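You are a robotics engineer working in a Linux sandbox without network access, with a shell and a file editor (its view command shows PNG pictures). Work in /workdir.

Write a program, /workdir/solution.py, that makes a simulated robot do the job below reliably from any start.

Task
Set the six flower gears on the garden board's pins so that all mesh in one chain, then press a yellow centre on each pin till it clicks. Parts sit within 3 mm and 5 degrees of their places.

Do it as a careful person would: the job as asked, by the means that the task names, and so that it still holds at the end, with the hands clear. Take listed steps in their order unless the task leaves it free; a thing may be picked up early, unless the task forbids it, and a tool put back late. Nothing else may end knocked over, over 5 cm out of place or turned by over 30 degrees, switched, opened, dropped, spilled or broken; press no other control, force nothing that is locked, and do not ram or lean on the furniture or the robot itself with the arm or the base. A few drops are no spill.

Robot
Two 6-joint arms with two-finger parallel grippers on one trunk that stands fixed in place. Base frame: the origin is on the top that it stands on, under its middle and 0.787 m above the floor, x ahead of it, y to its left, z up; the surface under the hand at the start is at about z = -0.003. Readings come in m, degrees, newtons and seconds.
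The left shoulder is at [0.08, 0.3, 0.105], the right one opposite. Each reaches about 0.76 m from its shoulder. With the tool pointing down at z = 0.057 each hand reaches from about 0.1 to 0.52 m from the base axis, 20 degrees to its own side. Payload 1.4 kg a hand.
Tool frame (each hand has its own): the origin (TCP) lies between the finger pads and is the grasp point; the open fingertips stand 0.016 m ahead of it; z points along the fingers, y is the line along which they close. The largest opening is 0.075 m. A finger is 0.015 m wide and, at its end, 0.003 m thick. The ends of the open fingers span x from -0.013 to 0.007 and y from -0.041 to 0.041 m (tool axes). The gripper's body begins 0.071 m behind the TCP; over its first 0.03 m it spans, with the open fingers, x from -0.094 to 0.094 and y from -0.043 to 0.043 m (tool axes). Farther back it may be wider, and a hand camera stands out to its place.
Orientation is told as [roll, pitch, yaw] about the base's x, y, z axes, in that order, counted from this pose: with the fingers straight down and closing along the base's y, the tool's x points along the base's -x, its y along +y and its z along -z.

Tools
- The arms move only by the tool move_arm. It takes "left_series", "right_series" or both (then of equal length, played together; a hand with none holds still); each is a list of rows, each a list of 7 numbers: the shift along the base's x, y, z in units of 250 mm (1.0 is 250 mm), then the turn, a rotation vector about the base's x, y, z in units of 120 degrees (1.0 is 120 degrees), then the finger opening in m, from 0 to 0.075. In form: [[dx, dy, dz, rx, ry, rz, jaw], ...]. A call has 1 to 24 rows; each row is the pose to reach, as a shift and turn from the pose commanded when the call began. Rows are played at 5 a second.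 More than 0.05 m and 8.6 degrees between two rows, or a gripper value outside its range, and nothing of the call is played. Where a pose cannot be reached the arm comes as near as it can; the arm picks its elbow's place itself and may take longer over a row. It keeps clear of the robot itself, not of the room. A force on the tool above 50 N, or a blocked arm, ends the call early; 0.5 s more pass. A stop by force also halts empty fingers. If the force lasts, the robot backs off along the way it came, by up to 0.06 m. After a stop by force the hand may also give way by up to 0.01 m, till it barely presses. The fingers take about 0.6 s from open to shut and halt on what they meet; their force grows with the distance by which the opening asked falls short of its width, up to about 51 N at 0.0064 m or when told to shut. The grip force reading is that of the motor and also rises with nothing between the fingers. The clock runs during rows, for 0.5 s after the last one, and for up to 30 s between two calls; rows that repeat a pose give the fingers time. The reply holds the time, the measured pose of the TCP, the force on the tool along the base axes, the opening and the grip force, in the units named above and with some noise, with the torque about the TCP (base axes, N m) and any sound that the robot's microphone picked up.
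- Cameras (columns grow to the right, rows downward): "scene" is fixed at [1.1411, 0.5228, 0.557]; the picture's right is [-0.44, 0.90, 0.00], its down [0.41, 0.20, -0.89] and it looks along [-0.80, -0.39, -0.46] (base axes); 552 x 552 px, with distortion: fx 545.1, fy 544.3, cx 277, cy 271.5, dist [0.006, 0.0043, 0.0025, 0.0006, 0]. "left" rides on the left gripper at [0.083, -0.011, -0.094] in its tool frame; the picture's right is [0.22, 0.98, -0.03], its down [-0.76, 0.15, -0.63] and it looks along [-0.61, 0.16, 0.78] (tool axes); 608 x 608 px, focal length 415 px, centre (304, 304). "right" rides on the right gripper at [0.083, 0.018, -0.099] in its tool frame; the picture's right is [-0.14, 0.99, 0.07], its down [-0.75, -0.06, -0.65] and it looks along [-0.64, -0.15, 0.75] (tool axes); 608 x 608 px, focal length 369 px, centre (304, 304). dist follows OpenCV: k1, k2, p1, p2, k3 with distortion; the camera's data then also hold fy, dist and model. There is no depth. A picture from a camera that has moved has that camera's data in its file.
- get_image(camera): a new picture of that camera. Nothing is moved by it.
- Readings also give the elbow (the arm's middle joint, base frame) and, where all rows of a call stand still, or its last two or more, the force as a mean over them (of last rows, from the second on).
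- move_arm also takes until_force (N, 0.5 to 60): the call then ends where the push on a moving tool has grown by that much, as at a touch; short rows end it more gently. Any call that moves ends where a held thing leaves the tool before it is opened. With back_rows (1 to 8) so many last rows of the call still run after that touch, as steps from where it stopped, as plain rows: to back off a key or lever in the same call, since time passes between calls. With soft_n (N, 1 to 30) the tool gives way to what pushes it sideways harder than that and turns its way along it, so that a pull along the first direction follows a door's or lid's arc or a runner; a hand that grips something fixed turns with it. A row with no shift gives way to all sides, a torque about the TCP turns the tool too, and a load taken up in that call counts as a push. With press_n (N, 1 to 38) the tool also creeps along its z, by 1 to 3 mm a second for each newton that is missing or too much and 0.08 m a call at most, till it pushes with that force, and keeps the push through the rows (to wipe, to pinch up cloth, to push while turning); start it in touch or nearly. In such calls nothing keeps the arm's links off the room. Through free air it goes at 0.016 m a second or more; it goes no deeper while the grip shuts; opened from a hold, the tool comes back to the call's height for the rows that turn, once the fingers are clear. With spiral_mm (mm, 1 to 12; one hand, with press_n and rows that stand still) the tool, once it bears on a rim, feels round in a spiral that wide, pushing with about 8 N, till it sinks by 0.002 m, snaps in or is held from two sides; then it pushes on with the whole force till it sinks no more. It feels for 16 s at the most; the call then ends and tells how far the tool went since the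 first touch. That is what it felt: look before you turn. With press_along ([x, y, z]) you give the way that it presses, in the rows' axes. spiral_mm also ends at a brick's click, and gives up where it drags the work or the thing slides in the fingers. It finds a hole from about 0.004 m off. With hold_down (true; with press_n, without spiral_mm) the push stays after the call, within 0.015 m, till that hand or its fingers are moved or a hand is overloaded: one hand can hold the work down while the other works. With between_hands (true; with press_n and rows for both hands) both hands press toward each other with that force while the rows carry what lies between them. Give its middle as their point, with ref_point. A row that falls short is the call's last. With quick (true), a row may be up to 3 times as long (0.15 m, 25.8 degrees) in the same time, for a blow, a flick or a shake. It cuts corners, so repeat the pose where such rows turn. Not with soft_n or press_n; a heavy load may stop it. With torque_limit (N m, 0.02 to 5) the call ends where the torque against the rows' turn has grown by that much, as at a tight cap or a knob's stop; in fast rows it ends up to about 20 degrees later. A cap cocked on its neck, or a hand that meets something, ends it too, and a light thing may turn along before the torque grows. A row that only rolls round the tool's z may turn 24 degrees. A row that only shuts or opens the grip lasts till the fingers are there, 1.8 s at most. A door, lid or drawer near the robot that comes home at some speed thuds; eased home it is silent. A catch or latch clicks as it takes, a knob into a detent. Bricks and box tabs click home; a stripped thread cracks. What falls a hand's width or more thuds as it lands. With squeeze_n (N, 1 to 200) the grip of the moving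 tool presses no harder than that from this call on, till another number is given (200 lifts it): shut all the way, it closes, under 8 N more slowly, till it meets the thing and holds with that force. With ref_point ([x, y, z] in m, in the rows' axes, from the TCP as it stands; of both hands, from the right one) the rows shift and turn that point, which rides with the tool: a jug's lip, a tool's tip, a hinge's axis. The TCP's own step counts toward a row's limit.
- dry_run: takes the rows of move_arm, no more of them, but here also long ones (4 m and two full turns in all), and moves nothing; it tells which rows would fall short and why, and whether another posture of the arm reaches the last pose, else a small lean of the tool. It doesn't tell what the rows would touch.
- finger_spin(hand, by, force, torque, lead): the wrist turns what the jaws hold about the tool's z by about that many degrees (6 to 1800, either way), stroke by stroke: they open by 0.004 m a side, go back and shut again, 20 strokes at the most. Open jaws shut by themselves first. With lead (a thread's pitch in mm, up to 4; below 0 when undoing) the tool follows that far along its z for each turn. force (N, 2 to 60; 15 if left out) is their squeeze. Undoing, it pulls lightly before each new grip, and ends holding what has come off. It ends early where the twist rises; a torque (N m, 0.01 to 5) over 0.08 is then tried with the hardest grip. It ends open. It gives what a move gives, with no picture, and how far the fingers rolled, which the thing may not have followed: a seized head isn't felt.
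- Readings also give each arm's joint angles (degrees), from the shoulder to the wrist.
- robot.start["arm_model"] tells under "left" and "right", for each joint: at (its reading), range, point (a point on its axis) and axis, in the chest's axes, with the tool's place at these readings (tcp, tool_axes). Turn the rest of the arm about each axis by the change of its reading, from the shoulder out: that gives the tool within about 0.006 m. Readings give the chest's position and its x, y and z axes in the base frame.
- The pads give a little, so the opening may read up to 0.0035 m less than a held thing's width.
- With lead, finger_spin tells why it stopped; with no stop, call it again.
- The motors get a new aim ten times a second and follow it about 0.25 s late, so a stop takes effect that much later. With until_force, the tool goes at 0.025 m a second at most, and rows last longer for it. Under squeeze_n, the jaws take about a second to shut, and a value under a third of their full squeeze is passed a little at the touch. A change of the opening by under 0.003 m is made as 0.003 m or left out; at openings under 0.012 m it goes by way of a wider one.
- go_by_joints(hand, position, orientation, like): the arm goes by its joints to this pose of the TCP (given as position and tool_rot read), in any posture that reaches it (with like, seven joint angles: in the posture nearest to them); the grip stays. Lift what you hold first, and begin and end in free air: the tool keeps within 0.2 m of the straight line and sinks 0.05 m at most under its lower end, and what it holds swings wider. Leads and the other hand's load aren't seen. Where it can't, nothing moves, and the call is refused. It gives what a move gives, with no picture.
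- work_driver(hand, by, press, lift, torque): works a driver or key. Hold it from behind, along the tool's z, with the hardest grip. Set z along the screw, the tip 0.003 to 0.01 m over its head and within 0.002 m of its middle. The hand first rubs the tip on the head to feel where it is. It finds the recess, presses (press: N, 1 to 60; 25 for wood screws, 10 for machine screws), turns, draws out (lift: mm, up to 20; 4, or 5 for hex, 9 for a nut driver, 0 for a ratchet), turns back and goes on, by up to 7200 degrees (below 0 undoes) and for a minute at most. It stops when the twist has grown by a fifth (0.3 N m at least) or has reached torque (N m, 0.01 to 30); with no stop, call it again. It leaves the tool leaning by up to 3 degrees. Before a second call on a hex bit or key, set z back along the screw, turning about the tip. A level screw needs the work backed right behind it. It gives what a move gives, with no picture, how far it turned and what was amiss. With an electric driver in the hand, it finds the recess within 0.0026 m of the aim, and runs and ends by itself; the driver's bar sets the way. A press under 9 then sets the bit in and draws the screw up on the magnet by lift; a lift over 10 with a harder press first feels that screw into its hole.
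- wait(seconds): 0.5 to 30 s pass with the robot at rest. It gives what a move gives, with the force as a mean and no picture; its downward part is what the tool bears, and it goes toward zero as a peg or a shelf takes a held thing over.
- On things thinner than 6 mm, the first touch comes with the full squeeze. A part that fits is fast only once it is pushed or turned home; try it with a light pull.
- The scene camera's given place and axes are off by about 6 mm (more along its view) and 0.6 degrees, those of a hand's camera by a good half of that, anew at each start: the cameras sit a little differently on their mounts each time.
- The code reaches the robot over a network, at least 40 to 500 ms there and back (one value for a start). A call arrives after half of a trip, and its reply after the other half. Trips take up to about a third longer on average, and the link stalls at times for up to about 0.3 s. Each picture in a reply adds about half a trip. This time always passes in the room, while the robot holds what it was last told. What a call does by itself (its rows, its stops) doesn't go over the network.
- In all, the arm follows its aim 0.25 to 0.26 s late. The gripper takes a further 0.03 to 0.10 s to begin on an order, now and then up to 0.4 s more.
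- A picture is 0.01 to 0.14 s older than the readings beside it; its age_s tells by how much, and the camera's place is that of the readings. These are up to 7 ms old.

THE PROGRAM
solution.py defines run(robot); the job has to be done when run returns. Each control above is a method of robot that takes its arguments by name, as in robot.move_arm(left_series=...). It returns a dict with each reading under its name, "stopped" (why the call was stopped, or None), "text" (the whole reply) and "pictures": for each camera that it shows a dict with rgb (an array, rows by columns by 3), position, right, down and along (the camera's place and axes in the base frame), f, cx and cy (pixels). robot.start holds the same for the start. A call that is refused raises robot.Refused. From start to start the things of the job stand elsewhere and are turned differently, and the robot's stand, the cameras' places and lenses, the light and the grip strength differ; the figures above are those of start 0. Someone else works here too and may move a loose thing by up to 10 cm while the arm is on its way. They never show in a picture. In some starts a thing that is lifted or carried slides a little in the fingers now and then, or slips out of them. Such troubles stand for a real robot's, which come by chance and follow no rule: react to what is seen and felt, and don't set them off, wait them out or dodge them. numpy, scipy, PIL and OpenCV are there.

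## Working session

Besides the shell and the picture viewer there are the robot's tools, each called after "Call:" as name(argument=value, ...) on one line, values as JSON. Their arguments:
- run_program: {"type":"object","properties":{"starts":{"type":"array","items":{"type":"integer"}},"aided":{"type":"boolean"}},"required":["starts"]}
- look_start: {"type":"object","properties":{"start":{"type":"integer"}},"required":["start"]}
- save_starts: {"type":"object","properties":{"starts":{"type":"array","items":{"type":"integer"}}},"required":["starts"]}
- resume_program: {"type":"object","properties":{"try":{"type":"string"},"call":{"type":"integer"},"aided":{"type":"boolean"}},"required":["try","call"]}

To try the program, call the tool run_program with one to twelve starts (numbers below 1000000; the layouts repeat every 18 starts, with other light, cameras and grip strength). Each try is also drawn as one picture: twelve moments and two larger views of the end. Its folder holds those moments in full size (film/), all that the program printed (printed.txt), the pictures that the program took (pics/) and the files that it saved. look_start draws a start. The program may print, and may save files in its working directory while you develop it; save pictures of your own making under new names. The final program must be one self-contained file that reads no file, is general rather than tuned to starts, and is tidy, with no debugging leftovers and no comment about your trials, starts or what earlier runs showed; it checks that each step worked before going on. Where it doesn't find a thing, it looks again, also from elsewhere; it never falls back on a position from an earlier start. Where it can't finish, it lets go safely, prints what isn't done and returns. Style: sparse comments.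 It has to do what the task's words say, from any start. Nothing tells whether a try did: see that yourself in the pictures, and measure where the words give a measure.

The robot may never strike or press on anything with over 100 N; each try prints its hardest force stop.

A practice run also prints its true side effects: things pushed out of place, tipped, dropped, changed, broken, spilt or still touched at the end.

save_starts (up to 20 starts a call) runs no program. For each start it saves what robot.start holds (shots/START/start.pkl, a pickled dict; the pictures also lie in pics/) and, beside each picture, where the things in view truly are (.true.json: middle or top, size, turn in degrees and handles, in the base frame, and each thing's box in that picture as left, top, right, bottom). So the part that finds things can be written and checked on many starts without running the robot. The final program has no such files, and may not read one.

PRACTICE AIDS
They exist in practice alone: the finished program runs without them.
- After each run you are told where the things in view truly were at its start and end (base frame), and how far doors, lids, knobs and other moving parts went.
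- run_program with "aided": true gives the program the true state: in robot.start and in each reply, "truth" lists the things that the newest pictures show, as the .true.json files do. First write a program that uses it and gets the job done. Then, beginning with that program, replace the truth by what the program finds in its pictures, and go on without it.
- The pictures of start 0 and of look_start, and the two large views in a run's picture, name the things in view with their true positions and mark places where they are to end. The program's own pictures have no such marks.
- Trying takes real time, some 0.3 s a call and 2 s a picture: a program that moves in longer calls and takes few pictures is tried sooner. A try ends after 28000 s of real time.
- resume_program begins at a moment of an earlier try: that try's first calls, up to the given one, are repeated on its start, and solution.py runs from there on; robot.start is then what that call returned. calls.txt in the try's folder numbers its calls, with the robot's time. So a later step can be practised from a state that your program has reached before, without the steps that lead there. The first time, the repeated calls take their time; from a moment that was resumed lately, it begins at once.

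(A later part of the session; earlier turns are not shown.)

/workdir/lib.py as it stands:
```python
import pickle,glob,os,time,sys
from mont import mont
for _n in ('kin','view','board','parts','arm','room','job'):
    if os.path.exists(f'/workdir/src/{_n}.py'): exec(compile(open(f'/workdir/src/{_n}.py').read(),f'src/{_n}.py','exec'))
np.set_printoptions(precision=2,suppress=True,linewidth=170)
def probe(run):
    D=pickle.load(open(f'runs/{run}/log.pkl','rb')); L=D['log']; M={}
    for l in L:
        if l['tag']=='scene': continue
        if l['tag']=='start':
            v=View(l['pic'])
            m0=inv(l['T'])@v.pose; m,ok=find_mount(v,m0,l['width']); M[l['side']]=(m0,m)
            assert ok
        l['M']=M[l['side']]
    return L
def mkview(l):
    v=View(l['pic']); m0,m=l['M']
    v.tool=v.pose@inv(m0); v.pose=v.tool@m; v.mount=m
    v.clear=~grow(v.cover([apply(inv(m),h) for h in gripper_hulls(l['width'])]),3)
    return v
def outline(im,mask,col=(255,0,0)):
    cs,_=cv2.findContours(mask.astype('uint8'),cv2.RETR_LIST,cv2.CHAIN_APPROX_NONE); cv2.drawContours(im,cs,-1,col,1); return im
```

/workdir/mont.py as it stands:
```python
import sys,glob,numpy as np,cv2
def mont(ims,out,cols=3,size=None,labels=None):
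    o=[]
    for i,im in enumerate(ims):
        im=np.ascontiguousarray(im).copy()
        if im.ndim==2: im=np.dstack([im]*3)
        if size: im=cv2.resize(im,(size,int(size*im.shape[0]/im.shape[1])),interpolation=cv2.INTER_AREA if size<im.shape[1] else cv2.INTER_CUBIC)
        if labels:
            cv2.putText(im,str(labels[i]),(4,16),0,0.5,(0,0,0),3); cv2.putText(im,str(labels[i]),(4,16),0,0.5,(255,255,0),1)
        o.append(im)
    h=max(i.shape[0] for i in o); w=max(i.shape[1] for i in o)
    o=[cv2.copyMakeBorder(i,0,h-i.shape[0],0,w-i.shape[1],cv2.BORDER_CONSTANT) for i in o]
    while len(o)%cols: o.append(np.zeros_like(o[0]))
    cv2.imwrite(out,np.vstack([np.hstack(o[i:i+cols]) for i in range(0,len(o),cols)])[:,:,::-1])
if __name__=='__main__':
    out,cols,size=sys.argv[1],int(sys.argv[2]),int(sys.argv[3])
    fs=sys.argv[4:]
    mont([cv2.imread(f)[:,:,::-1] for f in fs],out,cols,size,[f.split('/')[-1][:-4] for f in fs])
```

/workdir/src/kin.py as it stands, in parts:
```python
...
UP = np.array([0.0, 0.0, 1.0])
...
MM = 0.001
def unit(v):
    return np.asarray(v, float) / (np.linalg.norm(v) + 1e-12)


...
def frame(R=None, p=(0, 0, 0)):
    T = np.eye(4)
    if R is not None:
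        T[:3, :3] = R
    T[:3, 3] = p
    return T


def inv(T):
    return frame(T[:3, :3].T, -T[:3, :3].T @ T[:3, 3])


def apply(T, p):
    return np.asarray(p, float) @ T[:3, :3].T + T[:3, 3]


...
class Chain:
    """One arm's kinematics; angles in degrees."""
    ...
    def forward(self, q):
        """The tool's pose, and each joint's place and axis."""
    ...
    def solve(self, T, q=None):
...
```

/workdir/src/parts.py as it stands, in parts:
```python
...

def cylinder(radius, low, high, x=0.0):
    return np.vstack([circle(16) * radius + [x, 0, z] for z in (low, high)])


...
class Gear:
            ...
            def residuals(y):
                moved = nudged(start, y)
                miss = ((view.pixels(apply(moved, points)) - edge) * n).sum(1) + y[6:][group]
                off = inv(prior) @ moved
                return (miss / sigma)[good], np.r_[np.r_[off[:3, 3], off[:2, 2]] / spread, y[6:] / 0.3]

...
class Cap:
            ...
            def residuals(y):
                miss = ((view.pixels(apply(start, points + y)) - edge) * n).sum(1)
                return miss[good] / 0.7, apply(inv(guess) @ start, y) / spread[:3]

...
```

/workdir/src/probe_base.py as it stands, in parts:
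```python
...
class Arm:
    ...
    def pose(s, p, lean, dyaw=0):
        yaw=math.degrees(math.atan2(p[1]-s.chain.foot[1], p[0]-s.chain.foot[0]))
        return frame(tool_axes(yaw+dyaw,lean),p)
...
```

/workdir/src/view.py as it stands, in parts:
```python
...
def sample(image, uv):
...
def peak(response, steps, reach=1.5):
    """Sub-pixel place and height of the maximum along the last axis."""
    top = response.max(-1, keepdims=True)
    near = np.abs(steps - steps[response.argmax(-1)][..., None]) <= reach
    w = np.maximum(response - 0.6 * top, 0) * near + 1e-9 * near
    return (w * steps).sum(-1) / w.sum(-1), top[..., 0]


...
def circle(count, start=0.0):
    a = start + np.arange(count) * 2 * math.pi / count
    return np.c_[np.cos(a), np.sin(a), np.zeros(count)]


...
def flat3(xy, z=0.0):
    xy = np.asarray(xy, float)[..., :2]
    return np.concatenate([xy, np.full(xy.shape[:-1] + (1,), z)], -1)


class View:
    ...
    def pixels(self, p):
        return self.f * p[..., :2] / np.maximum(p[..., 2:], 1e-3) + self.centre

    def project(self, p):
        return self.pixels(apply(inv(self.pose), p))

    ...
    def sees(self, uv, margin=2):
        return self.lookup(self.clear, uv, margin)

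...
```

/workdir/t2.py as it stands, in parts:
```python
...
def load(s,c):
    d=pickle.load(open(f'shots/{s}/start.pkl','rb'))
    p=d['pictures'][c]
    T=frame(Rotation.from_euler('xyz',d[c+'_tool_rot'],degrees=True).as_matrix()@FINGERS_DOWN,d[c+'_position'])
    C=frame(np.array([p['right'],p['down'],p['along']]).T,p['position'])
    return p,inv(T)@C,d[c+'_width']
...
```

```bash
cd /workdir && cat > t10.py <<'EOF'
from lib import *
for run in ('010_start0','010_start13'):
    D=pickle.load(open(f'runs/{run}/log.pkl','rb')); st=D['start']; ch=Chain(st['arm_model']['left'],np.array(st['chest position']))
    L=D['log']
    for l in L:
        l['qc']=ch.solve(l['C'],l['q']); l['qm']=ch.solve(l['T'],l['q']+0.3)
    print(run)
    if run.endswith('t0'):
      for l in L[:36]: print(l['tag'],l['qc']-L[0]['qc'],l['qm']-L[0]['qc'],l['f'])
    for part in (L[:78],L[78:]):
        for tag in('rand','dither'):
            E=np.array([l['qm']-l['qc'] for l in part if l['tag']==tag]); P=np.array([(l['T']-l['C'])[:3,3]*1000 for l in part if l['tag']==tag])
            print(tag,'mean',E.mean(0),'std',E.std(0),'range',np.ptp(E,axis=0),'pos',P.mean(0),P.std(0))
EOF
python t10.py
```

```text
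010_start0
go [0. 0. 0. 0. 0. 0.] [ 0.22  0.46  0.14 -0.1  -0.03  0.31] [0.3 0.  0. ]
ramp [0.15 0.15 0.15 0.3  0.3  0.3 ] [0.23 0.46 0.11 0.23 0.17 0.33] [ 0.5 -0.6  0.8]
ramp [0.3 0.3 0.3 0.6 0.6 0.6] [0.3  0.44 0.14 0.22 0.42 0.59] [0.5 0.1 0. ]
ramp [0.45 0.45 0.45 0.9  0.9  0.9 ] [0.32 0.46 0.16 0.48 0.42 0.61] [-0.3  1.  -0.2]
ramp [0.6 0.6 0.6 1.2 1.2 1.2] [0.38 0.52 0.47 0.93 0.97 0.96] [-1.1  0.4  0.4]
ramp [0.75 0.75 0.75 1.5  1.5  1.5 ] [0.66 0.47 0.78 1.08 1.46 1.54] [1.1 0.1 0.7]
ramp [0.9 0.9 0.9 1.8 1.8 1.8] [0.74 0.52 0.83 1.59 1.74 1.52] [-1.5  0.6  0.2]
ramp [1.05 1.05 1.05 2.1  2.1  2.1 ] [0.83 0.76 0.97 1.74 2.09 1.91] [-1.2  0.6  0.4]
ramp [1.2 1.2 1.2 2.4 2.4 2.4] [1.01 0.88 0.94 2.05 2.19 1.98] [-0.6 -0.5  0.6]
ramp [1.05 1.05 1.05 2.1  2.1  2.1 ] [1.04 0.95 0.89 2.12 2.09 2.02] [-0.6  0.2 -0.2]
ramp [0.9 0.9 0.9 1.8 1.8 1.8] [0.88 0.84 1.   1.91 1.79 1.96] [0.1 0.3 0.4]
ramp [0.75 0.75 0.75 1.5  1.5  1.5 ] [0.83 0.83 1.05 1.47 1.76 1.71] [ 0.9 -0.6 -0.4]
ramp [0.6 0.6 0.6 1.2 1.2 1.2] [0.54 0.82 1.01 1.2  1.2  1.22] [1.9 0.  0.5]
ramp [0.45 0.44 0.45 0.9  0.9  0.9 ] [0.64 0.85 1.01 0.87 1.32 1.32] [-0.3  0.4  0.1]
ramp [0.3  0.29 0.3  0.61 0.6  0.6 ] [0.48 0.89 0.86 0.76 0.95 0.87] [ 0.  -0.5 -0.3]
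ramp [0.15 0.14 0.15 0.31 0.3  0.3 ] [0.24 0.64 0.62 0.54 0.48 0.43] [-1.   0.2  0. ]
ramp [ 0.   -0.01 -0.    0.    0.01 -0.  ] [0.24 0.63 0.34 0.33 0.38 0.43] [-0.8  0.2  0.3]
ramp [-0.15 -0.16 -0.15 -0.29 -0.3  -0.31] [ 0.15  0.53  0.2   0.16  0.19 -0.06] [ 0.  -0.1  0. ]
ramp [-0.3  -0.31 -0.3  -0.59 -0.59 -0.6 ] [-0.06  0.31  0.16 -0.27 -0.31 -0.06] [-0.6  0.2 -0.9]
ramp [-0.45 -0.46 -0.45 -0.89 -0.89 -0.9 ] [-0.2   0.25 -0.09 -0.56 -0.4  -0.49] [-2.2  0.  -1.3]
ramp [-0.6  -0.61 -0.6  -1.2  -1.2  -1.2 ] [-0.49 -0.11 -0.15 -1.03 -1.   -0.87] [-1.9 -0.9 -0.6]
ramp [-0.75 -0.75 -0.75 -1.5  -1.5  -1.5 ] [-0.54 -0.26 -0.55 -1.27 -1.18 -1.11] [-0.9 -0.3 -0.4]
ramp [-0.9  -0.91 -0.9  -1.79 -1.79 -1.8 ] [-0.66 -0.29 -0.66 -1.43 -1.56 -1.42] [ 0.1 -0.4 -0.1]
ramp [-1.05 -1.06 -1.05 -2.1  -2.09 -2.1 ] [-0.65 -0.39 -0.69 -1.78 -1.65 -1.69] [ 0.1 -0.2 -0.8]
ramp [-1.2  -1.21 -1.2  -2.39 -2.39 -2.41] [-0.85 -0.59 -0.91 -1.94 -1.87 -2.07] [-0.9 -1.  -0.8]
ramp [-1.05 -1.05 -1.05 -2.1  -2.1  -2.1 ] [-1.03 -0.65 -0.93 -1.95 -2.04 -1.96] [0.1 0.3 0.3]
ramp [-0.9 -0.9 -0.9 -1.8 -1.8 -1.8] [-0.78 -0.63 -0.93 -1.89 -1.85 -2.01] [-1.2  0.9 -1.2]
ramp [-0.75 -0.75 -0.75 -1.5  -1.5  -1.5 ] [-0.78 -0.61 -0.89 -1.36 -1.63 -1.63] [-2.6 -0.2 -1. ]
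ramp [-0.6 -0.6 -0.6 -1.2 -1.2 -1.2] [-0.76 -0.58 -0.83 -1.07 -1.46 -1.42] [-1.2  0.3 -0.3]
ramp [-0.45 -0.45 -0.45 -0.9  -0.9  -0.9 ] [-0.89 -0.6  -0.77 -1.1  -1.42 -1.26] [ 1.5 -1.   1.2]
ramp [-0.3 -0.3 -0.3 -0.6 -0.6 -0.6] [-0.53 -0.53 -0.77 -0.89 -1.   -0.81] [0.7 0.  1.6]
ramp [-0.15 -0.15 -0.15 -0.3  -0.3  -0.3 ] [-0.35 -0.3  -0.43 -0.67 -0.4  -0.44] [-1.5  0.4 -0.5]
ramp [ 0.   -0.   -0.    0.01  0.   -0.  ] [-0.14 -0.35 -0.36 -0.39 -0.2  -0.43] [-0.4  0.2  0.5]
wait [ 0.   -0.   -0.    0.01  0.   -0.  ] [-0.14 -0.35 -0.36 -0.39 -0.2  -0.43] [-0.5  0.4  0.4]
wait [ 0.   -0.   -0.    0.01  0.   -0.  ] [-0.14 -0.35 -0.36 -0.39 -0.2  -0.43] [ 0.  -0.1  0.5]
wait [ 0.   -0.   -0.    0.01  0.   -0.  ] [-0.14 -0.35 -0.36 -0.39 -0.2  -0.43] [-0.3  1.1  1.7]
rand mean [ 0.08  0.25 -0.07 -0.    0.05  0.1 ] std [0.17 0.38 0.24 0.28 0.24 0.24] range [0.64 1.4  1.02 1.17 0.92 0.87] pos [ 0.39 -0.46 -1.18] [1.45 1.31 2.39]
dither mean [-0.04  0.07  0.11 -0.03  0.09 -0.  ] std [0.15 0.14 0.17 0.18 0.06 0.16] range [0.58 0.55 0.52 0.59 0.19 0.68] pos [-0.33  0.47 -0.91] [0.68 0.96 1.  ]
rand mean [-0.03  0.39 -0.15  0.07 -0.01  0.01] std [0.2  0.29 0.57 0.44 0.27 0.31] range [0.74 1.13 2.4  1.86 0.83 1.26] pos [ 0.26  0.23 -2.69] [1.3  1.8  3.66]
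dither mean [-0.05  0.12 -0.14  0.17  0.05  0.02] std [0.07 0.23 0.69 0.43 0.09 0.11] range [0.25 0.83 2.19 1.53 0.26 0.36] pos [-0.23  0.57 -0.54] [0.7  0.75 3.12]
010_start13
rand mean [-0.    0.04  0.07 -0.03 -0.    0.01] std [0.17 0.36 0.25 0.32 0.3  0.22] range [0.59 1.19 1.09 1.12 1.08 0.88] pos [-0.13 -0.   -0.59] [1.64 1.26 2.56]
dither mean [-0.03  0.06  0.16 -0.06  0.01  0.02] std [0.05 0.14 0.1  0.11 0.11 0.08] range [0.17 0.42 0.35 0.35 0.4  0.29] pos [-0.38  0.16 -1.1 ] [0.62 0.3  0.88]
rand mean [-0.04  0.03  0.02  0.07 -0.05  0.07] std [0.19 0.31 0.36 0.3  0.29 0.22] range [0.66 1.15 1.6  1.19 1.17 0.81] pos [-0.29  0.16 -0.44] [1.17 1.85 3.21]
dither mean [-0.02  0.03  0.09  0.09  0.02  0.06] std [0.05 0.15 0.28 0.21 0.11 0.09] range [0.19 0.43 1.09 0.74 0.41 0.29] pos [-0.62  0.18 -0.88] [0.35 0.37 1.45]
```

```bash
cd /workdir && cat > t11.py <<'EOF'
from lib import *
from scipy.spatial.transform import Rotation
ims=[]
for s,side in((17,'left'),(13,'left'),(9,'right'),(4,'left')):
    st=pickle.load(open(f'shots/{s}/start.pkl','rb')); ch=Chain(st['arm_model'][side],np.array(st['chest position']))
    q=np.array(st[side+'_joint angles'])[Chain.JOINTS]; T,P,A=ch.forward(q)
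    if s==17: print(P,A,ch.range,apply(inv(T),P))
    v=View(st['pictures']['scene']); c=v.project(T[:3,3]+[-0.08,0,0.1]); r=v.f[0]*0.2/np.linalg.norm(v.pose[:3,3]-T[:3,3])
    k=700/(2*r); M=np.array([[k,0,350-k*c[0]],[0,k,350-k*c[1]]])
    im=cv2.warpAffine((255*(v.rgb/255.)**0.6).astype('uint8'),M,(700,700),flags=cv2.INTER_CUBIC)
    tr=lambda p:tuple(np.round((v.project(np.array(p))-c)*k+350).astype(int))
    for p in P: cv2.circle(im,tr(p),3,(255,0,0),-1)
    B=apply(T,box((-.094,.094),(-.043,.043),(-.071,-.101)))
    for i in range(8):
        for j in range(i):
            if bin(i^j).count('1')==1: cv2.line(im,tr(B[i]),tr(B[j]),(0,255,0),1)
    cv2.circle(im,tr(T[:3,3]),3,(0,255,255),-1); cv2.circle(im,tr(st['pictures'][side]['position']),3,(255,255,0),-1)
    ims.append(im)
mont(ims,'v/a.png',2)
EOF
python t11.py
```

```text
[[0.06 0.3  0.06]
 [0.08 0.3  0.11]
 [0.19 0.3  0.34]
 [0.44 0.3  0.35]
 [0.48 0.3  0.28]
 [0.44 0.3  0.25]] [[ 0.    0.   -1.  ]
 [ 0.01  1.    0.  ]
 [ 0.01  1.   -0.  ]
 [ 0.01  1.   -0.  ]
 [ 1.   -0.01 -0.02]
 [ 0.02  0.01  1.  ]] [[-148.  173.]
 [ -88.  118.]
 [   2.  175.]
 [ -88.   88.]
 [   2.  178.]
 [-118.  118.]] [[ 0.34  0.    0.06]
 [ 0.32  0.    0.02]
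 [ 0.21  0.   -0.23]
 [-0.04 -0.   -0.24]
 [-0.08 -0.   -0.17]
 [-0.04 -0.   -0.13]]
```

View /workdir/v/a.png

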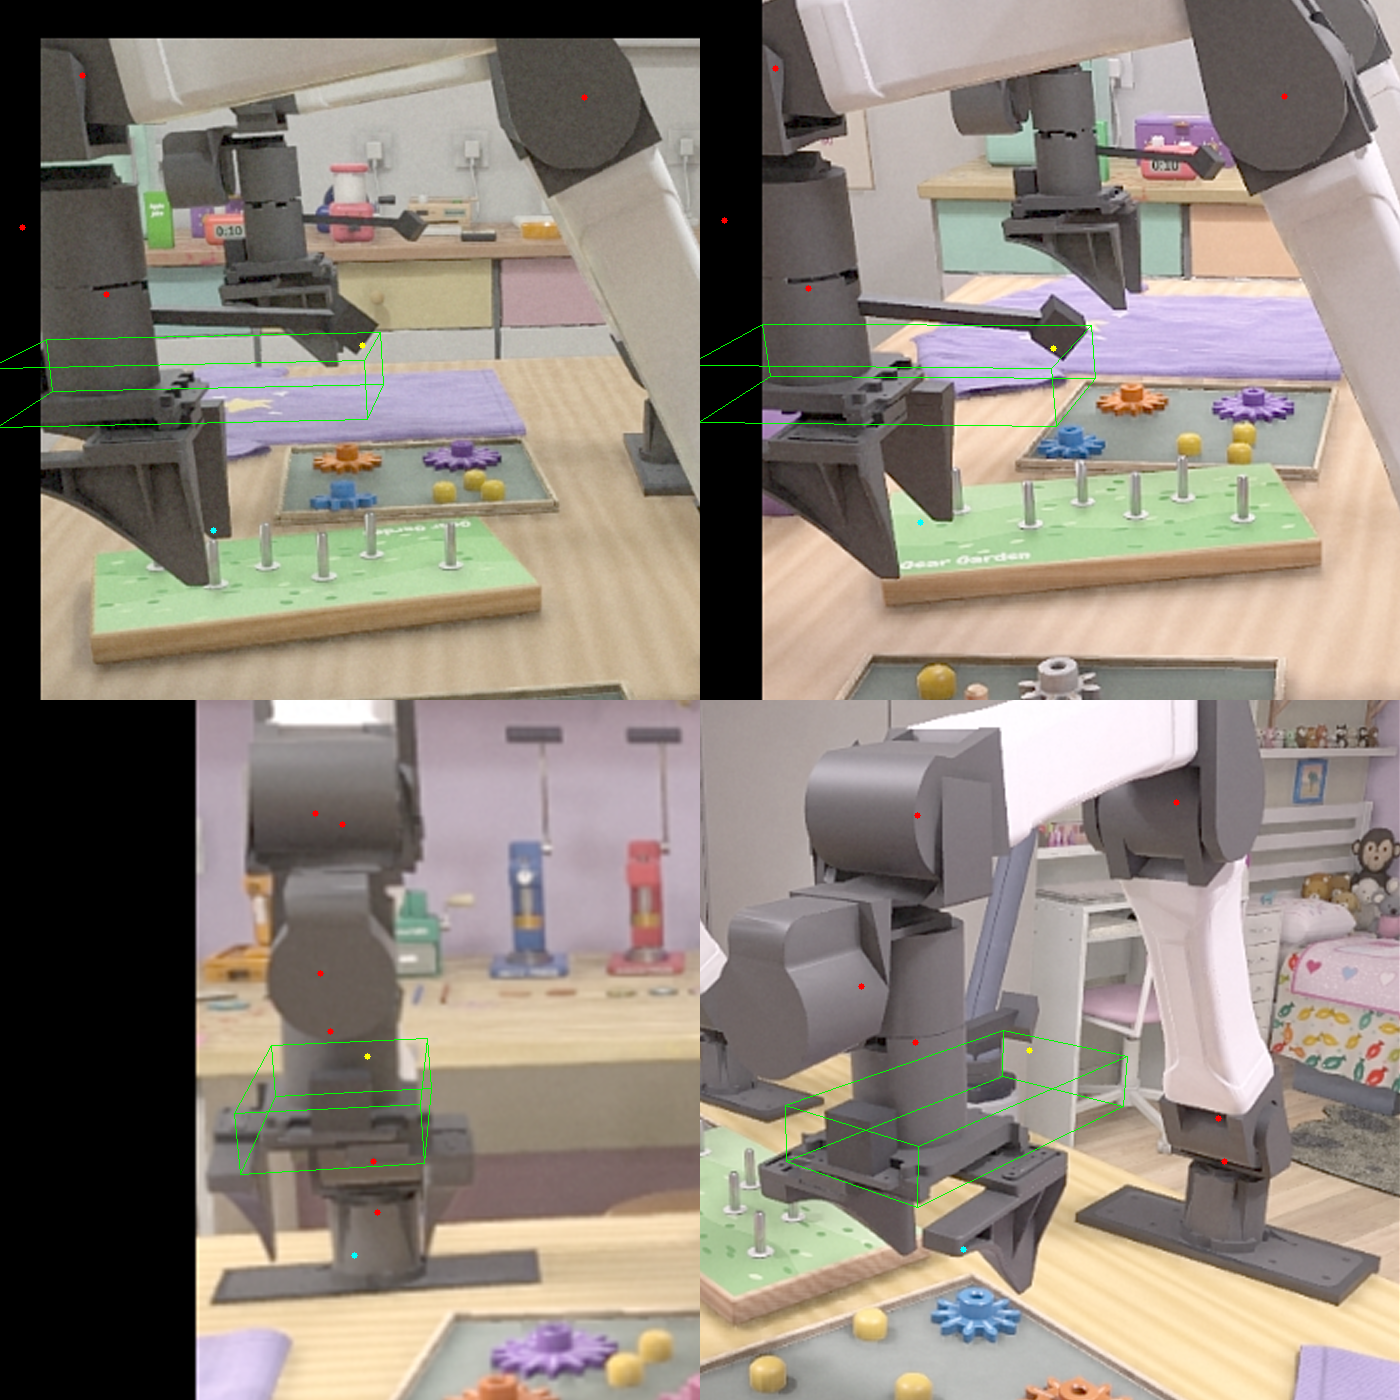

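```bash
cd /workdir && cat > t12.py <<'EOF'
from lib import *
O=pickle.load(open('v/sights.pkl','rb')); C={l['run']:l for l in pickle.load(open('v/cal.pkl','rb'))}
ims=[]
for run,o in O.items():
    sc=o['sc']*0.3053/0.3; k=sc*146.7/(o['sc']*151)
    pins=C[run]['pins']; H=[];W=[]
    t=[t for t in C[run]['all'] if t['name']=='garden board'][0]
    for l,tool,mount,c,cov,i in o['S']:
        v=mkview(l); c=frame(c[:3,:3],c[:3,3]*k); tc=inv(c)
        rgb=v.smooth; tint=(2*rgb[...,1]-rgb[...,0]-rgb[...,2])
        for p in flat3(pins):
            away=unit(flat3(p-c[:3,3])); ob=math.degrees(math.acos(unit(c[:3,3]-p-UP*.03)[2])); d=np.linalg.norm(c[:3,3]-p)
            hs=np.arange(22,42,0.1)*MM
            line=v.pixels(apply(tc,p+away*3.2*MM*sc+UP*hs[:,None])); u=unit(line[-1]-line[0])
            if not v.sees(line).all(): continue
            h,top=peak(sample(tint,line+u)-sample(tint,line-u),hs,1.2*MM)
            if top>15 and ob>25: H.append((ob,h*1000))
            xs=np.arange(1,7,0.05)*MM; w=[]
            for sg in(1,-1):
                line=v.pixels(apply(tc,p+UP*0.02+sg*np.cross(UP,away)*xs[:,None])); u=unit(line[-1]-line[0])
                w.append(peak(sample(tint,line+u)-sample(tint,line-u),xs,1.0*MM))
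            if min(w[0][1],w[1][1])>15 and d<0.25: W.append((w[0][0]+w[1][0])/2*1000/sc)
            if d<0.16 and ob>45 and len(ims)<40:
                uv=v.pixels(apply(tc,p+UP*0.016)); r=v.f[0]*0.024/d
                g=np.stack(np.meshgrid(*[np.linspace(r,-r,300)]*2),-1); ims.append((d,cv2.remap(v.rgb,(g+uv).astype('f'),None,cv2.INTER_CUBIC)))
    H=np.array(H)
    print(run,'S',round(sc,3),'total',t['size'][2],t['foot_top_z'],'board z',round(C[run]['board'][2,3],4),'r',np.median(W).round(2),'h',[np.median(H[(H[:,0]>a)&(H[:,0]<a+12),1]).round(2) for a in(25,37,49,61)],np.median(H[:,1])/t['size'][2]*0.058)
ims.sort(key=lambda x:x[0]); mont([i[1] for i in ims[:5]],'v/a.png',5)
EOF
python t12.py
```

```text
009_start4 S 1.06 total 0.057 [-0.008, 0.049] board z 0.0187 r 3.33 h [np.float64(32.3), np.float64(32.54), np.float64(32.71), np.float64(32.8)] 33.16428387383989
009_start7 S 0.943 total 0.054 [-0.002, 0.053] board z 0.0213 r 3.49 h [np.float64(30.5), np.float64(30.77), np.float64(30.97), np.float64(31.17)] 33.17259679655797
009_start13 S 1.02 total 0.058 [-0.005, 0.053] board z 0.0188 r 4.14 h [np.float64(32.8), np.float64(32.79), np.float64(32.85), np.float64(32.95)] 32.81219531015574
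009_start27 S 0.997 total 0.058 [-0.003, 0.056] board z 0.0203 r 3.8 h [np.float64(33.11), np.float64(33.29), np.float64(33.38), np.float64(33.58)] 33.33631117925525Traceback (most recent call last):
  File "/workdir/t12.py", line 28, in <module>
    ims.sort(key=lambda x:x[0]); mont([i[1] for i in ims[:5]],'v/a.png',5)
                                 ~~~~^^^^^^^^^^^^^^^^^^^^^^^^^^^^^^^^^^^^^
  File "/workdir/mont.py", line 11, in mont
    h=max(i.shape[0] for i in o); w=max(i.shape[1] for i in o)
ValueError: max() iterable argument is empty
```

View /workdir/v/a.png

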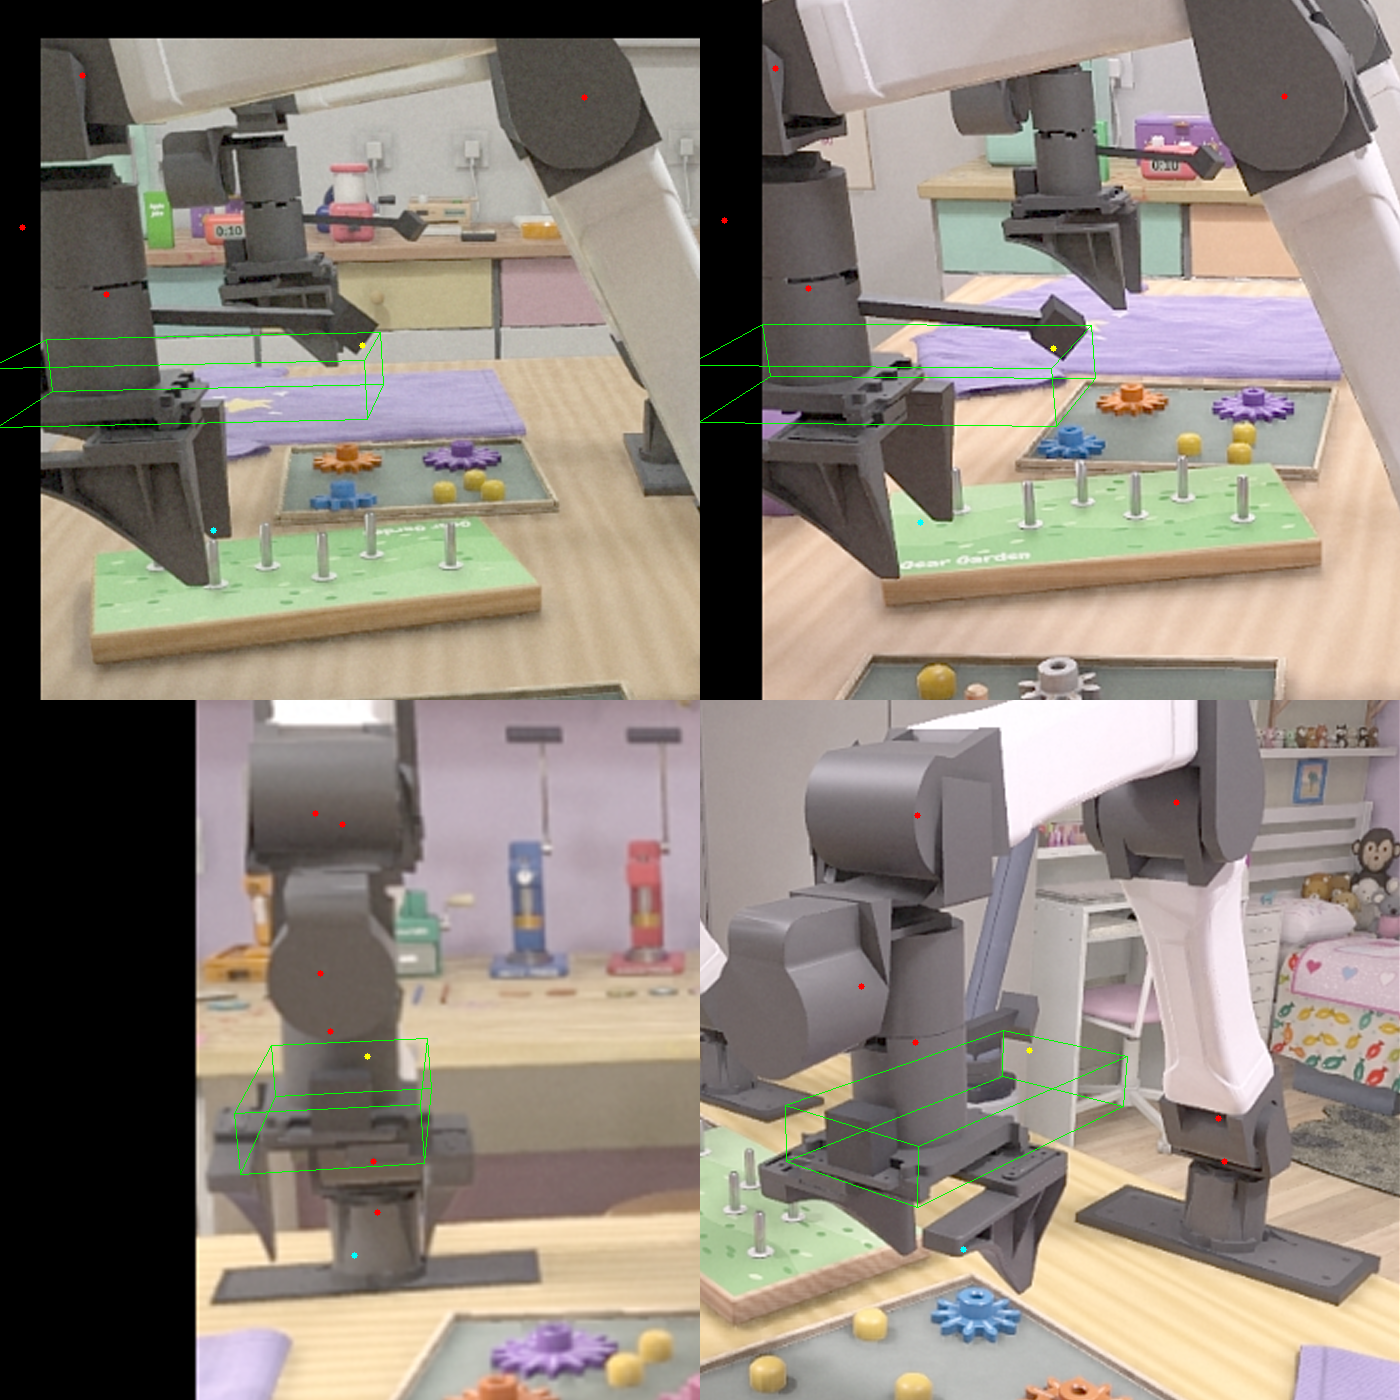

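```bash
cd /workdir && cp -r src src_old1 && cat > src/kin.py <<'EOF'
"""Sets six flower gears on the garden board's pins so that they mesh, then clicks a yellow centre onto each pin.

The hand cameras survey the table and map the board, and the arms are calibrated against that map.
Every pick and placement is then steered by the hand's camera and checked with it.
"""
import math
from types import SimpleNamespace as Record

import cv2
import numpy as np

UP = np.array([0.0, 0.0, 1.0])
FINGERS_DOWN = np.diag([-1.0, 1.0, -1.0])
RAD = math.pi / 180
MM = 0.001


class Trouble(Exception):
    """A step that did not work."""


# ---------------------------------------------------------------- geometry

def length(v):
    return np.linalg.norm(v, axis=-1)


def unit(v):
    return np.asarray(v, float) / (length(v)[..., None] + 1e-12)


def wrap(angle, period=360.0):
    return (angle + period / 2) % period - period / 2


def bearing(v):
    return math.atan2(v[1], v[0]) / RAD


def rot(v):
    return cv2.Rodrigues(np.asarray(v, float))[0]


def rotvec(R):
    return cv2.Rodrigues(np.ascontiguousarray(R))[0].ravel()


def spin(degrees):
    return rot(UP * degrees * RAD)


def frame(R=None, p=(0, 0, 0)):
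    T = np.eye(4)
    if R is not None:
        T[:3, :3] = R
    T[:3, 3] = p
    return T


def inv(T):
    return frame(T[:3, :3].T, -T[:3, :3].T @ T[:3, 3])


def apply(T, p):
    return np.asarray(p, float) @ T[:3, :3].T + T[:3, 3]


def nudged(T, x):
    return T @ frame(rot(x[3:6]), x[:3])


def raised(T, height):
    return frame(None, UP * height) @ T


def slant(T):
    return math.acos(np.clip(T[2, 2], -1, 1)) / RAD


def circle(count, start=0.0):
    a = start + np.arange(count) * 2 * math.pi / count
    return np.c_[np.cos(a), np.sin(a), np.zeros(count)]


def box(xs, ys, zs):
    return np.array([[x, y, z] for x in xs for y in ys for z in zs], float)


def cylinder(radius, low, high, x=0.0):
    return np.vstack([circle(16) * radius + [x, 0, z] for z in (low, high)])


def flat3(xy, z=0.0):
    xy = np.asarray(xy, float)[..., :2]
    return np.concatenate([xy, np.full(xy.shape[:-1] + (1,), z)], -1)


def tool_axes(yaw, lean):
    """Fingers down, leaning outward by lean, facing yaw (degrees)."""
    return spin(yaw) @ rot([0, -lean * RAD, 0]) @ FINGERS_DOWN


def fit(residuals, x, rounds=6, eps=1e-5):
    """Gauss-Newton; residuals(x) gives (data under a Cauchy loss, priors)."""
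    x = np.array(x, float)
    for _ in range(rounds):
        data, prior = residuals(x)
        r = np.r_[data, prior]
        J = np.array([np.concatenate(residuals(x + d)) - r for d in np.eye(len(x)) * eps]).T / eps
        w = np.r_[1 / (1 + (data / 2) ** 2), np.ones(len(prior))]
        H = J.T @ (J * w[:, None]) + 1e-9 * np.eye(len(x))
        step = np.linalg.solve(H, -J.T @ (w * r))
        x += step
        if step @ H @ step < 0.01:
            break
    return x, np.linalg.inv(H)


class Chain:
    """One arm's kinematics; angles in degrees."""
    JOINTS = [0, 1, 3, 4, 5, 6]
    # Joint offsets (degrees), sag (degrees per N m), the foot's place, and the gripper's seat on the wrist.
    ERROR_SPREAD = np.r_[1, 1, 1.5, 4, 3, 4, 0.15, 0.2, 0.2, [1.5 * MM] * 3, [0.3 * MM] * 3, [0.3 * RAD] * 3]

    def __init__(self, model, chest):
        self.at = np.array(model["at"])[self.JOINTS]
        self.range = np.array(model["range"], float)[self.JOINTS]
        self.point = np.array(model["point"])[self.JOINTS] + chest
        self.axis = unit(np.array(model["axis"])[self.JOINTS])
        self.skew = np.cross(np.eye(3), self.axis[:, None])
        u, _, vt = np.linalg.svd(np.array(model["tool_axes"]).T)
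        self.tool = frame(u @ vt, np.array(model["tcp"]) + chest)
        self.foot = flat3(self.point[0])

    def forward(self, q):
        """The tool's pose, and each joint's place and axis."""
        a = ((q - self.at) * RAD)[:, None, None]
        turns = np.eye(3) + np.sin(a) * self.skew + (1 - np.cos(a)) * (self.skew @ self.skew)
        R, t, points, axes = np.eye(3), np.zeros(3), np.empty((6, 3)), np.empty((6, 3))
        for j in range(6):
            points[j], axes[j] = R @ self.point[j] + t, R @ self.axis[j]
            R = R @ turns[j]
            t = points[j] - R @ self.point[j]
        return frame(R, t) @ self.tool, points, axes

    def motions(self, q):
        """The tool's pose, and its shift and turn per radian of each joint."""
        T, points, axes = self.forward(q)
        arm = T[:3, 3] - points
        return T, np.hstack([axes[:, [1, 2, 0]] * arm[:, [2, 0, 1]] - axes[:, [2, 0, 1]] * arm[:, [1, 2, 0]], axes])

    def solve(self, T, q):
        weight = np.array([1, 1, 1, 0.2, 0.2, 0.2])
        for _ in range(20):
            now, J = self.motions(q)
            e = np.concatenate([T[:3, 3] - now[:3, 3], rotvec(T[:3, :3] @ now[:3, :3].T)]) * weight
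            if e @ e < 1e-9:
                return q
            J = J * weight
            step = J @ np.linalg.solve(J.T @ J + 1e-5 * np.eye(6), e) / RAD
            new = np.clip(q + step * min(1.0, 30 / np.abs(step).max()), self.range[:, 0] - 2, self.range[:, 1] + 2)
            if np.abs(new - q).max() < 1e-4:
                break
            q = new
        return None

    def offsets(self, q, error):
        T, p, axes = self.forward(q)
        centres = np.array([(p[1] + p[2]) / 2, (p[2] + p[3]) / 2, p[4], T[:3, 3] - 0.1 * T[:3, 2]])
        weights = np.array([12, 9, 7, 8])[:, None]
        levers = [((centres[j - 1:] - p[j]) * weights[j - 1:]).sum(0) for j in (1, 2, 3)]
        torques = np.array([a[1] * m[0] - a[0] * m[1] for a, m in zip(axes[1:4], levers)])
        return error[:6] + np.r_[0, (error[6:9] + 0.2) * torques, 0, 0]

    def true_pose(self, q, error):
        return frame(None, error[9:12]) @ nudged(self.forward(q + self.offsets(q, error))[0], error[12:])
EOF
python - <<'EOF'
import re
s=open('src/view.py').read()
def cut(s,name):
    return re.sub(r'def %s\(.*?\n\n\n'%name,'',s,count=1,flags=re.S)
for n in('fit','nudged','circle','box','flat3'): s=cut(s,n)
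open('src/view.py','w').write(s)
s=open('src/parts.py').read(); open('src/parts.py','w').write(cut(s,'cylinder'))
EOF
cat > t13.py <<'EOF'
from lib import *
from scipy.spatial.transform import Rotation
for s in (0,2,5):
  st=pickle.load(open(f'shots/{s}/start.pkl','rb'))
  for side,sg in(('left',1),('right',-1)):
    ch=Chain(st['arm_model'][side],np.array(st['chest position']))
    T=frame(Rotation.from_euler('xyz', st[side+'_tool_rot'], degrees=True).as_matrix() @ FINGERS_DOWN, st[side+'_position'])
    M=inv(T)@View(st['pictures'][side]).pose
    q=np.array(st[side+'_joint angles'])[Chain.JOINTS]
    print(s,side,'mismatch',ch.solve(T,q)-q,'M',M[:3,2],M[:3,3]*1000)
    if s: continue
    print(ch.axis,ch.range[0])
    for qq in ([0,0,70,75,90,0],[0,0,70,75,90,105],[0,0,70,75,90,-105],[0,0,70,75,120,105],[0,0,70,75,60,105],[0,0,70,75,120,-105],[0,0,70,75,60,-105],[0,10,60,80,60,105],[0,10,60,80,120,-105]):
        T=ch.forward(np.array(qq,float))[0]; C=T@M
        print(qq,'tcp',T[:3,3]-ch.foot,'cam',C[:3,3]-ch.foot,'dir',C[:3,2])
EOF
python t13.py
```

```text
0 left mismatch [ 0.07 -0.1   0.1  -0.   -0.01 -0.04] M [-0.61  0.16  0.78] [ 82.12 -11.05 -93.16]
[[ 0.    0.   -1.  ]
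 [ 0.01  1.    0.  ]
 [ 0.01  1.    0.  ]
 [ 0.01  1.    0.  ]
 [ 1.   -0.01 -0.02]
 [ 0.02  0.    1.  ]] [-148.  173.]
[0, 0, 70, 75, 90, 0] tcp [0.33 0.   0.29] cam [ 0.21 -0.01  0.32] dir [ 0.94  0.16 -0.29]
[0, 0, 70, 75, 90, 105] tcp [ 0.38 -0.04  0.32] cam [ 0.35 -0.12  0.41] dir [ 0.19  0.55 -0.81]
[0, 0, 70, 75, 90, -105] tcp [0.38 0.04 0.32] cam [0.33 0.12 0.4 ] dir [ 0.44 -0.63 -0.64]
[0, 0, 70, 75, 120, 105] tcp [0.38 0.05 0.32] cam [ 0.38 -0.07  0.37] dir [-0.02  0.86 -0.51]
[0, 0, 70, 75, 60, 105] tcp [ 0.35 -0.12  0.35] cam [ 0.31 -0.14  0.47] dir [ 0.29  0.08 -0.95]
[0, 0, 70, 75, 120, -105] tcp [0.35 0.12 0.35] cam [0.29 0.14 0.46] dir [ 0.56 -0.16 -0.81]
[0, 0, 70, 75, 60, -105] tcp [ 0.38 -0.05  0.32] cam [0.36 0.07 0.36] dir [ 0.2  -0.93 -0.3 ]
[0, 10, 60, 80, 60, 105] tcp [ 0.38 -0.12  0.34] cam [ 0.35 -0.14  0.46] dir [ 0.21  0.08 -0.98]
[0, 10, 60, 80, 120, -105] tcp [0.38 0.12 0.34] cam [0.33 0.14 0.45] dir [ 0.49 -0.16 -0.86]
0 right mismatch [-0.01  0.02  0.01  0.07 -0.02 -0.02] M [-0.64 -0.15  0.75] [ 81.86  16.37 -99.14]
[[ 0.    0.    1.  ]
 [-0.01  1.    0.  ]
 [-0.01  1.    0.  ]
 [-0.01  1.    0.  ]
 [-1.   -0.01  0.03]
 [-0.03  0.01 -1.  ]] [-148.  173.]
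[0, 0, 70, 75, 90, 0] tcp [ 0.33 -0.    0.29] cam [0.21 0.02 0.32] dir [ 0.96 -0.15 -0.25]
[0, 0, 70, 75, 90, 105] tcp [0.38 0.04 0.32] cam [0.35 0.12 0.42] dir [ 0.18 -0.58 -0.79]
[0, 0, 70, 75, 90, -105] tcp [ 0.38 -0.04  0.32] cam [ 0.32 -0.13  0.4 ] dir [ 0.41  0.66 -0.63]
[0, 0, 70, 75, 120, 105] tcp [ 0.38 -0.05  0.32] cam [0.38 0.07 0.38] dir [-0.05 -0.88 -0.47]
[0, 0, 70, 75, 60, 105] tcp [0.35 0.12 0.35] cam [0.31 0.14 0.48] dir [ 0.29 -0.13 -0.95]
[0, 0, 70, 75, 120, -105] tcp [ 0.35 -0.12  0.35] cam [ 0.28 -0.14  0.46] dir [ 0.54  0.19 -0.82]
[0, 0, 70, 75, 60, -105] tcp [0.38 0.05 0.32] cam [ 0.36 -0.08  0.36] dir [ 0.17  0.95 -0.28]
[0, 10, 60, 80, 60, 105] tcp [0.38 0.12 0.34] cam [0.35 0.14 0.47] dir [ 0.2  -0.13 -0.97]
[0, 10, 60, 80, 120, -105] tcp [ 0.38 -0.12  0.34] cam [ 0.32 -0.14  0.45] dir [ 0.47  0.19 -0.86]
2 left mismatch [ 0.02  0.02  0.07  0.   -0.    0.02] M [-0.6   0.18  0.78] [ 78.19 -13.88 -97.25]
2 right mismatch [-0.04  0.06 -0.02  0.06 -0.01 -0.04] M [-0.66 -0.09  0.75] [ 83.63  11.18 -98.08]
5 left mismatch [ 0.01  0.03 -0.04 -0.1  -0.02 -0.  ] M [-0.6   0.06  0.8 ] [ 82.16 -14.41 -97.68]
5 right mismatch [ 0.02  0.05 -0.17  0.12 -0.02 -0.09] M [-0.58 -0.19  0.8 ] [ 83.12  16.08 -97.07]
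```

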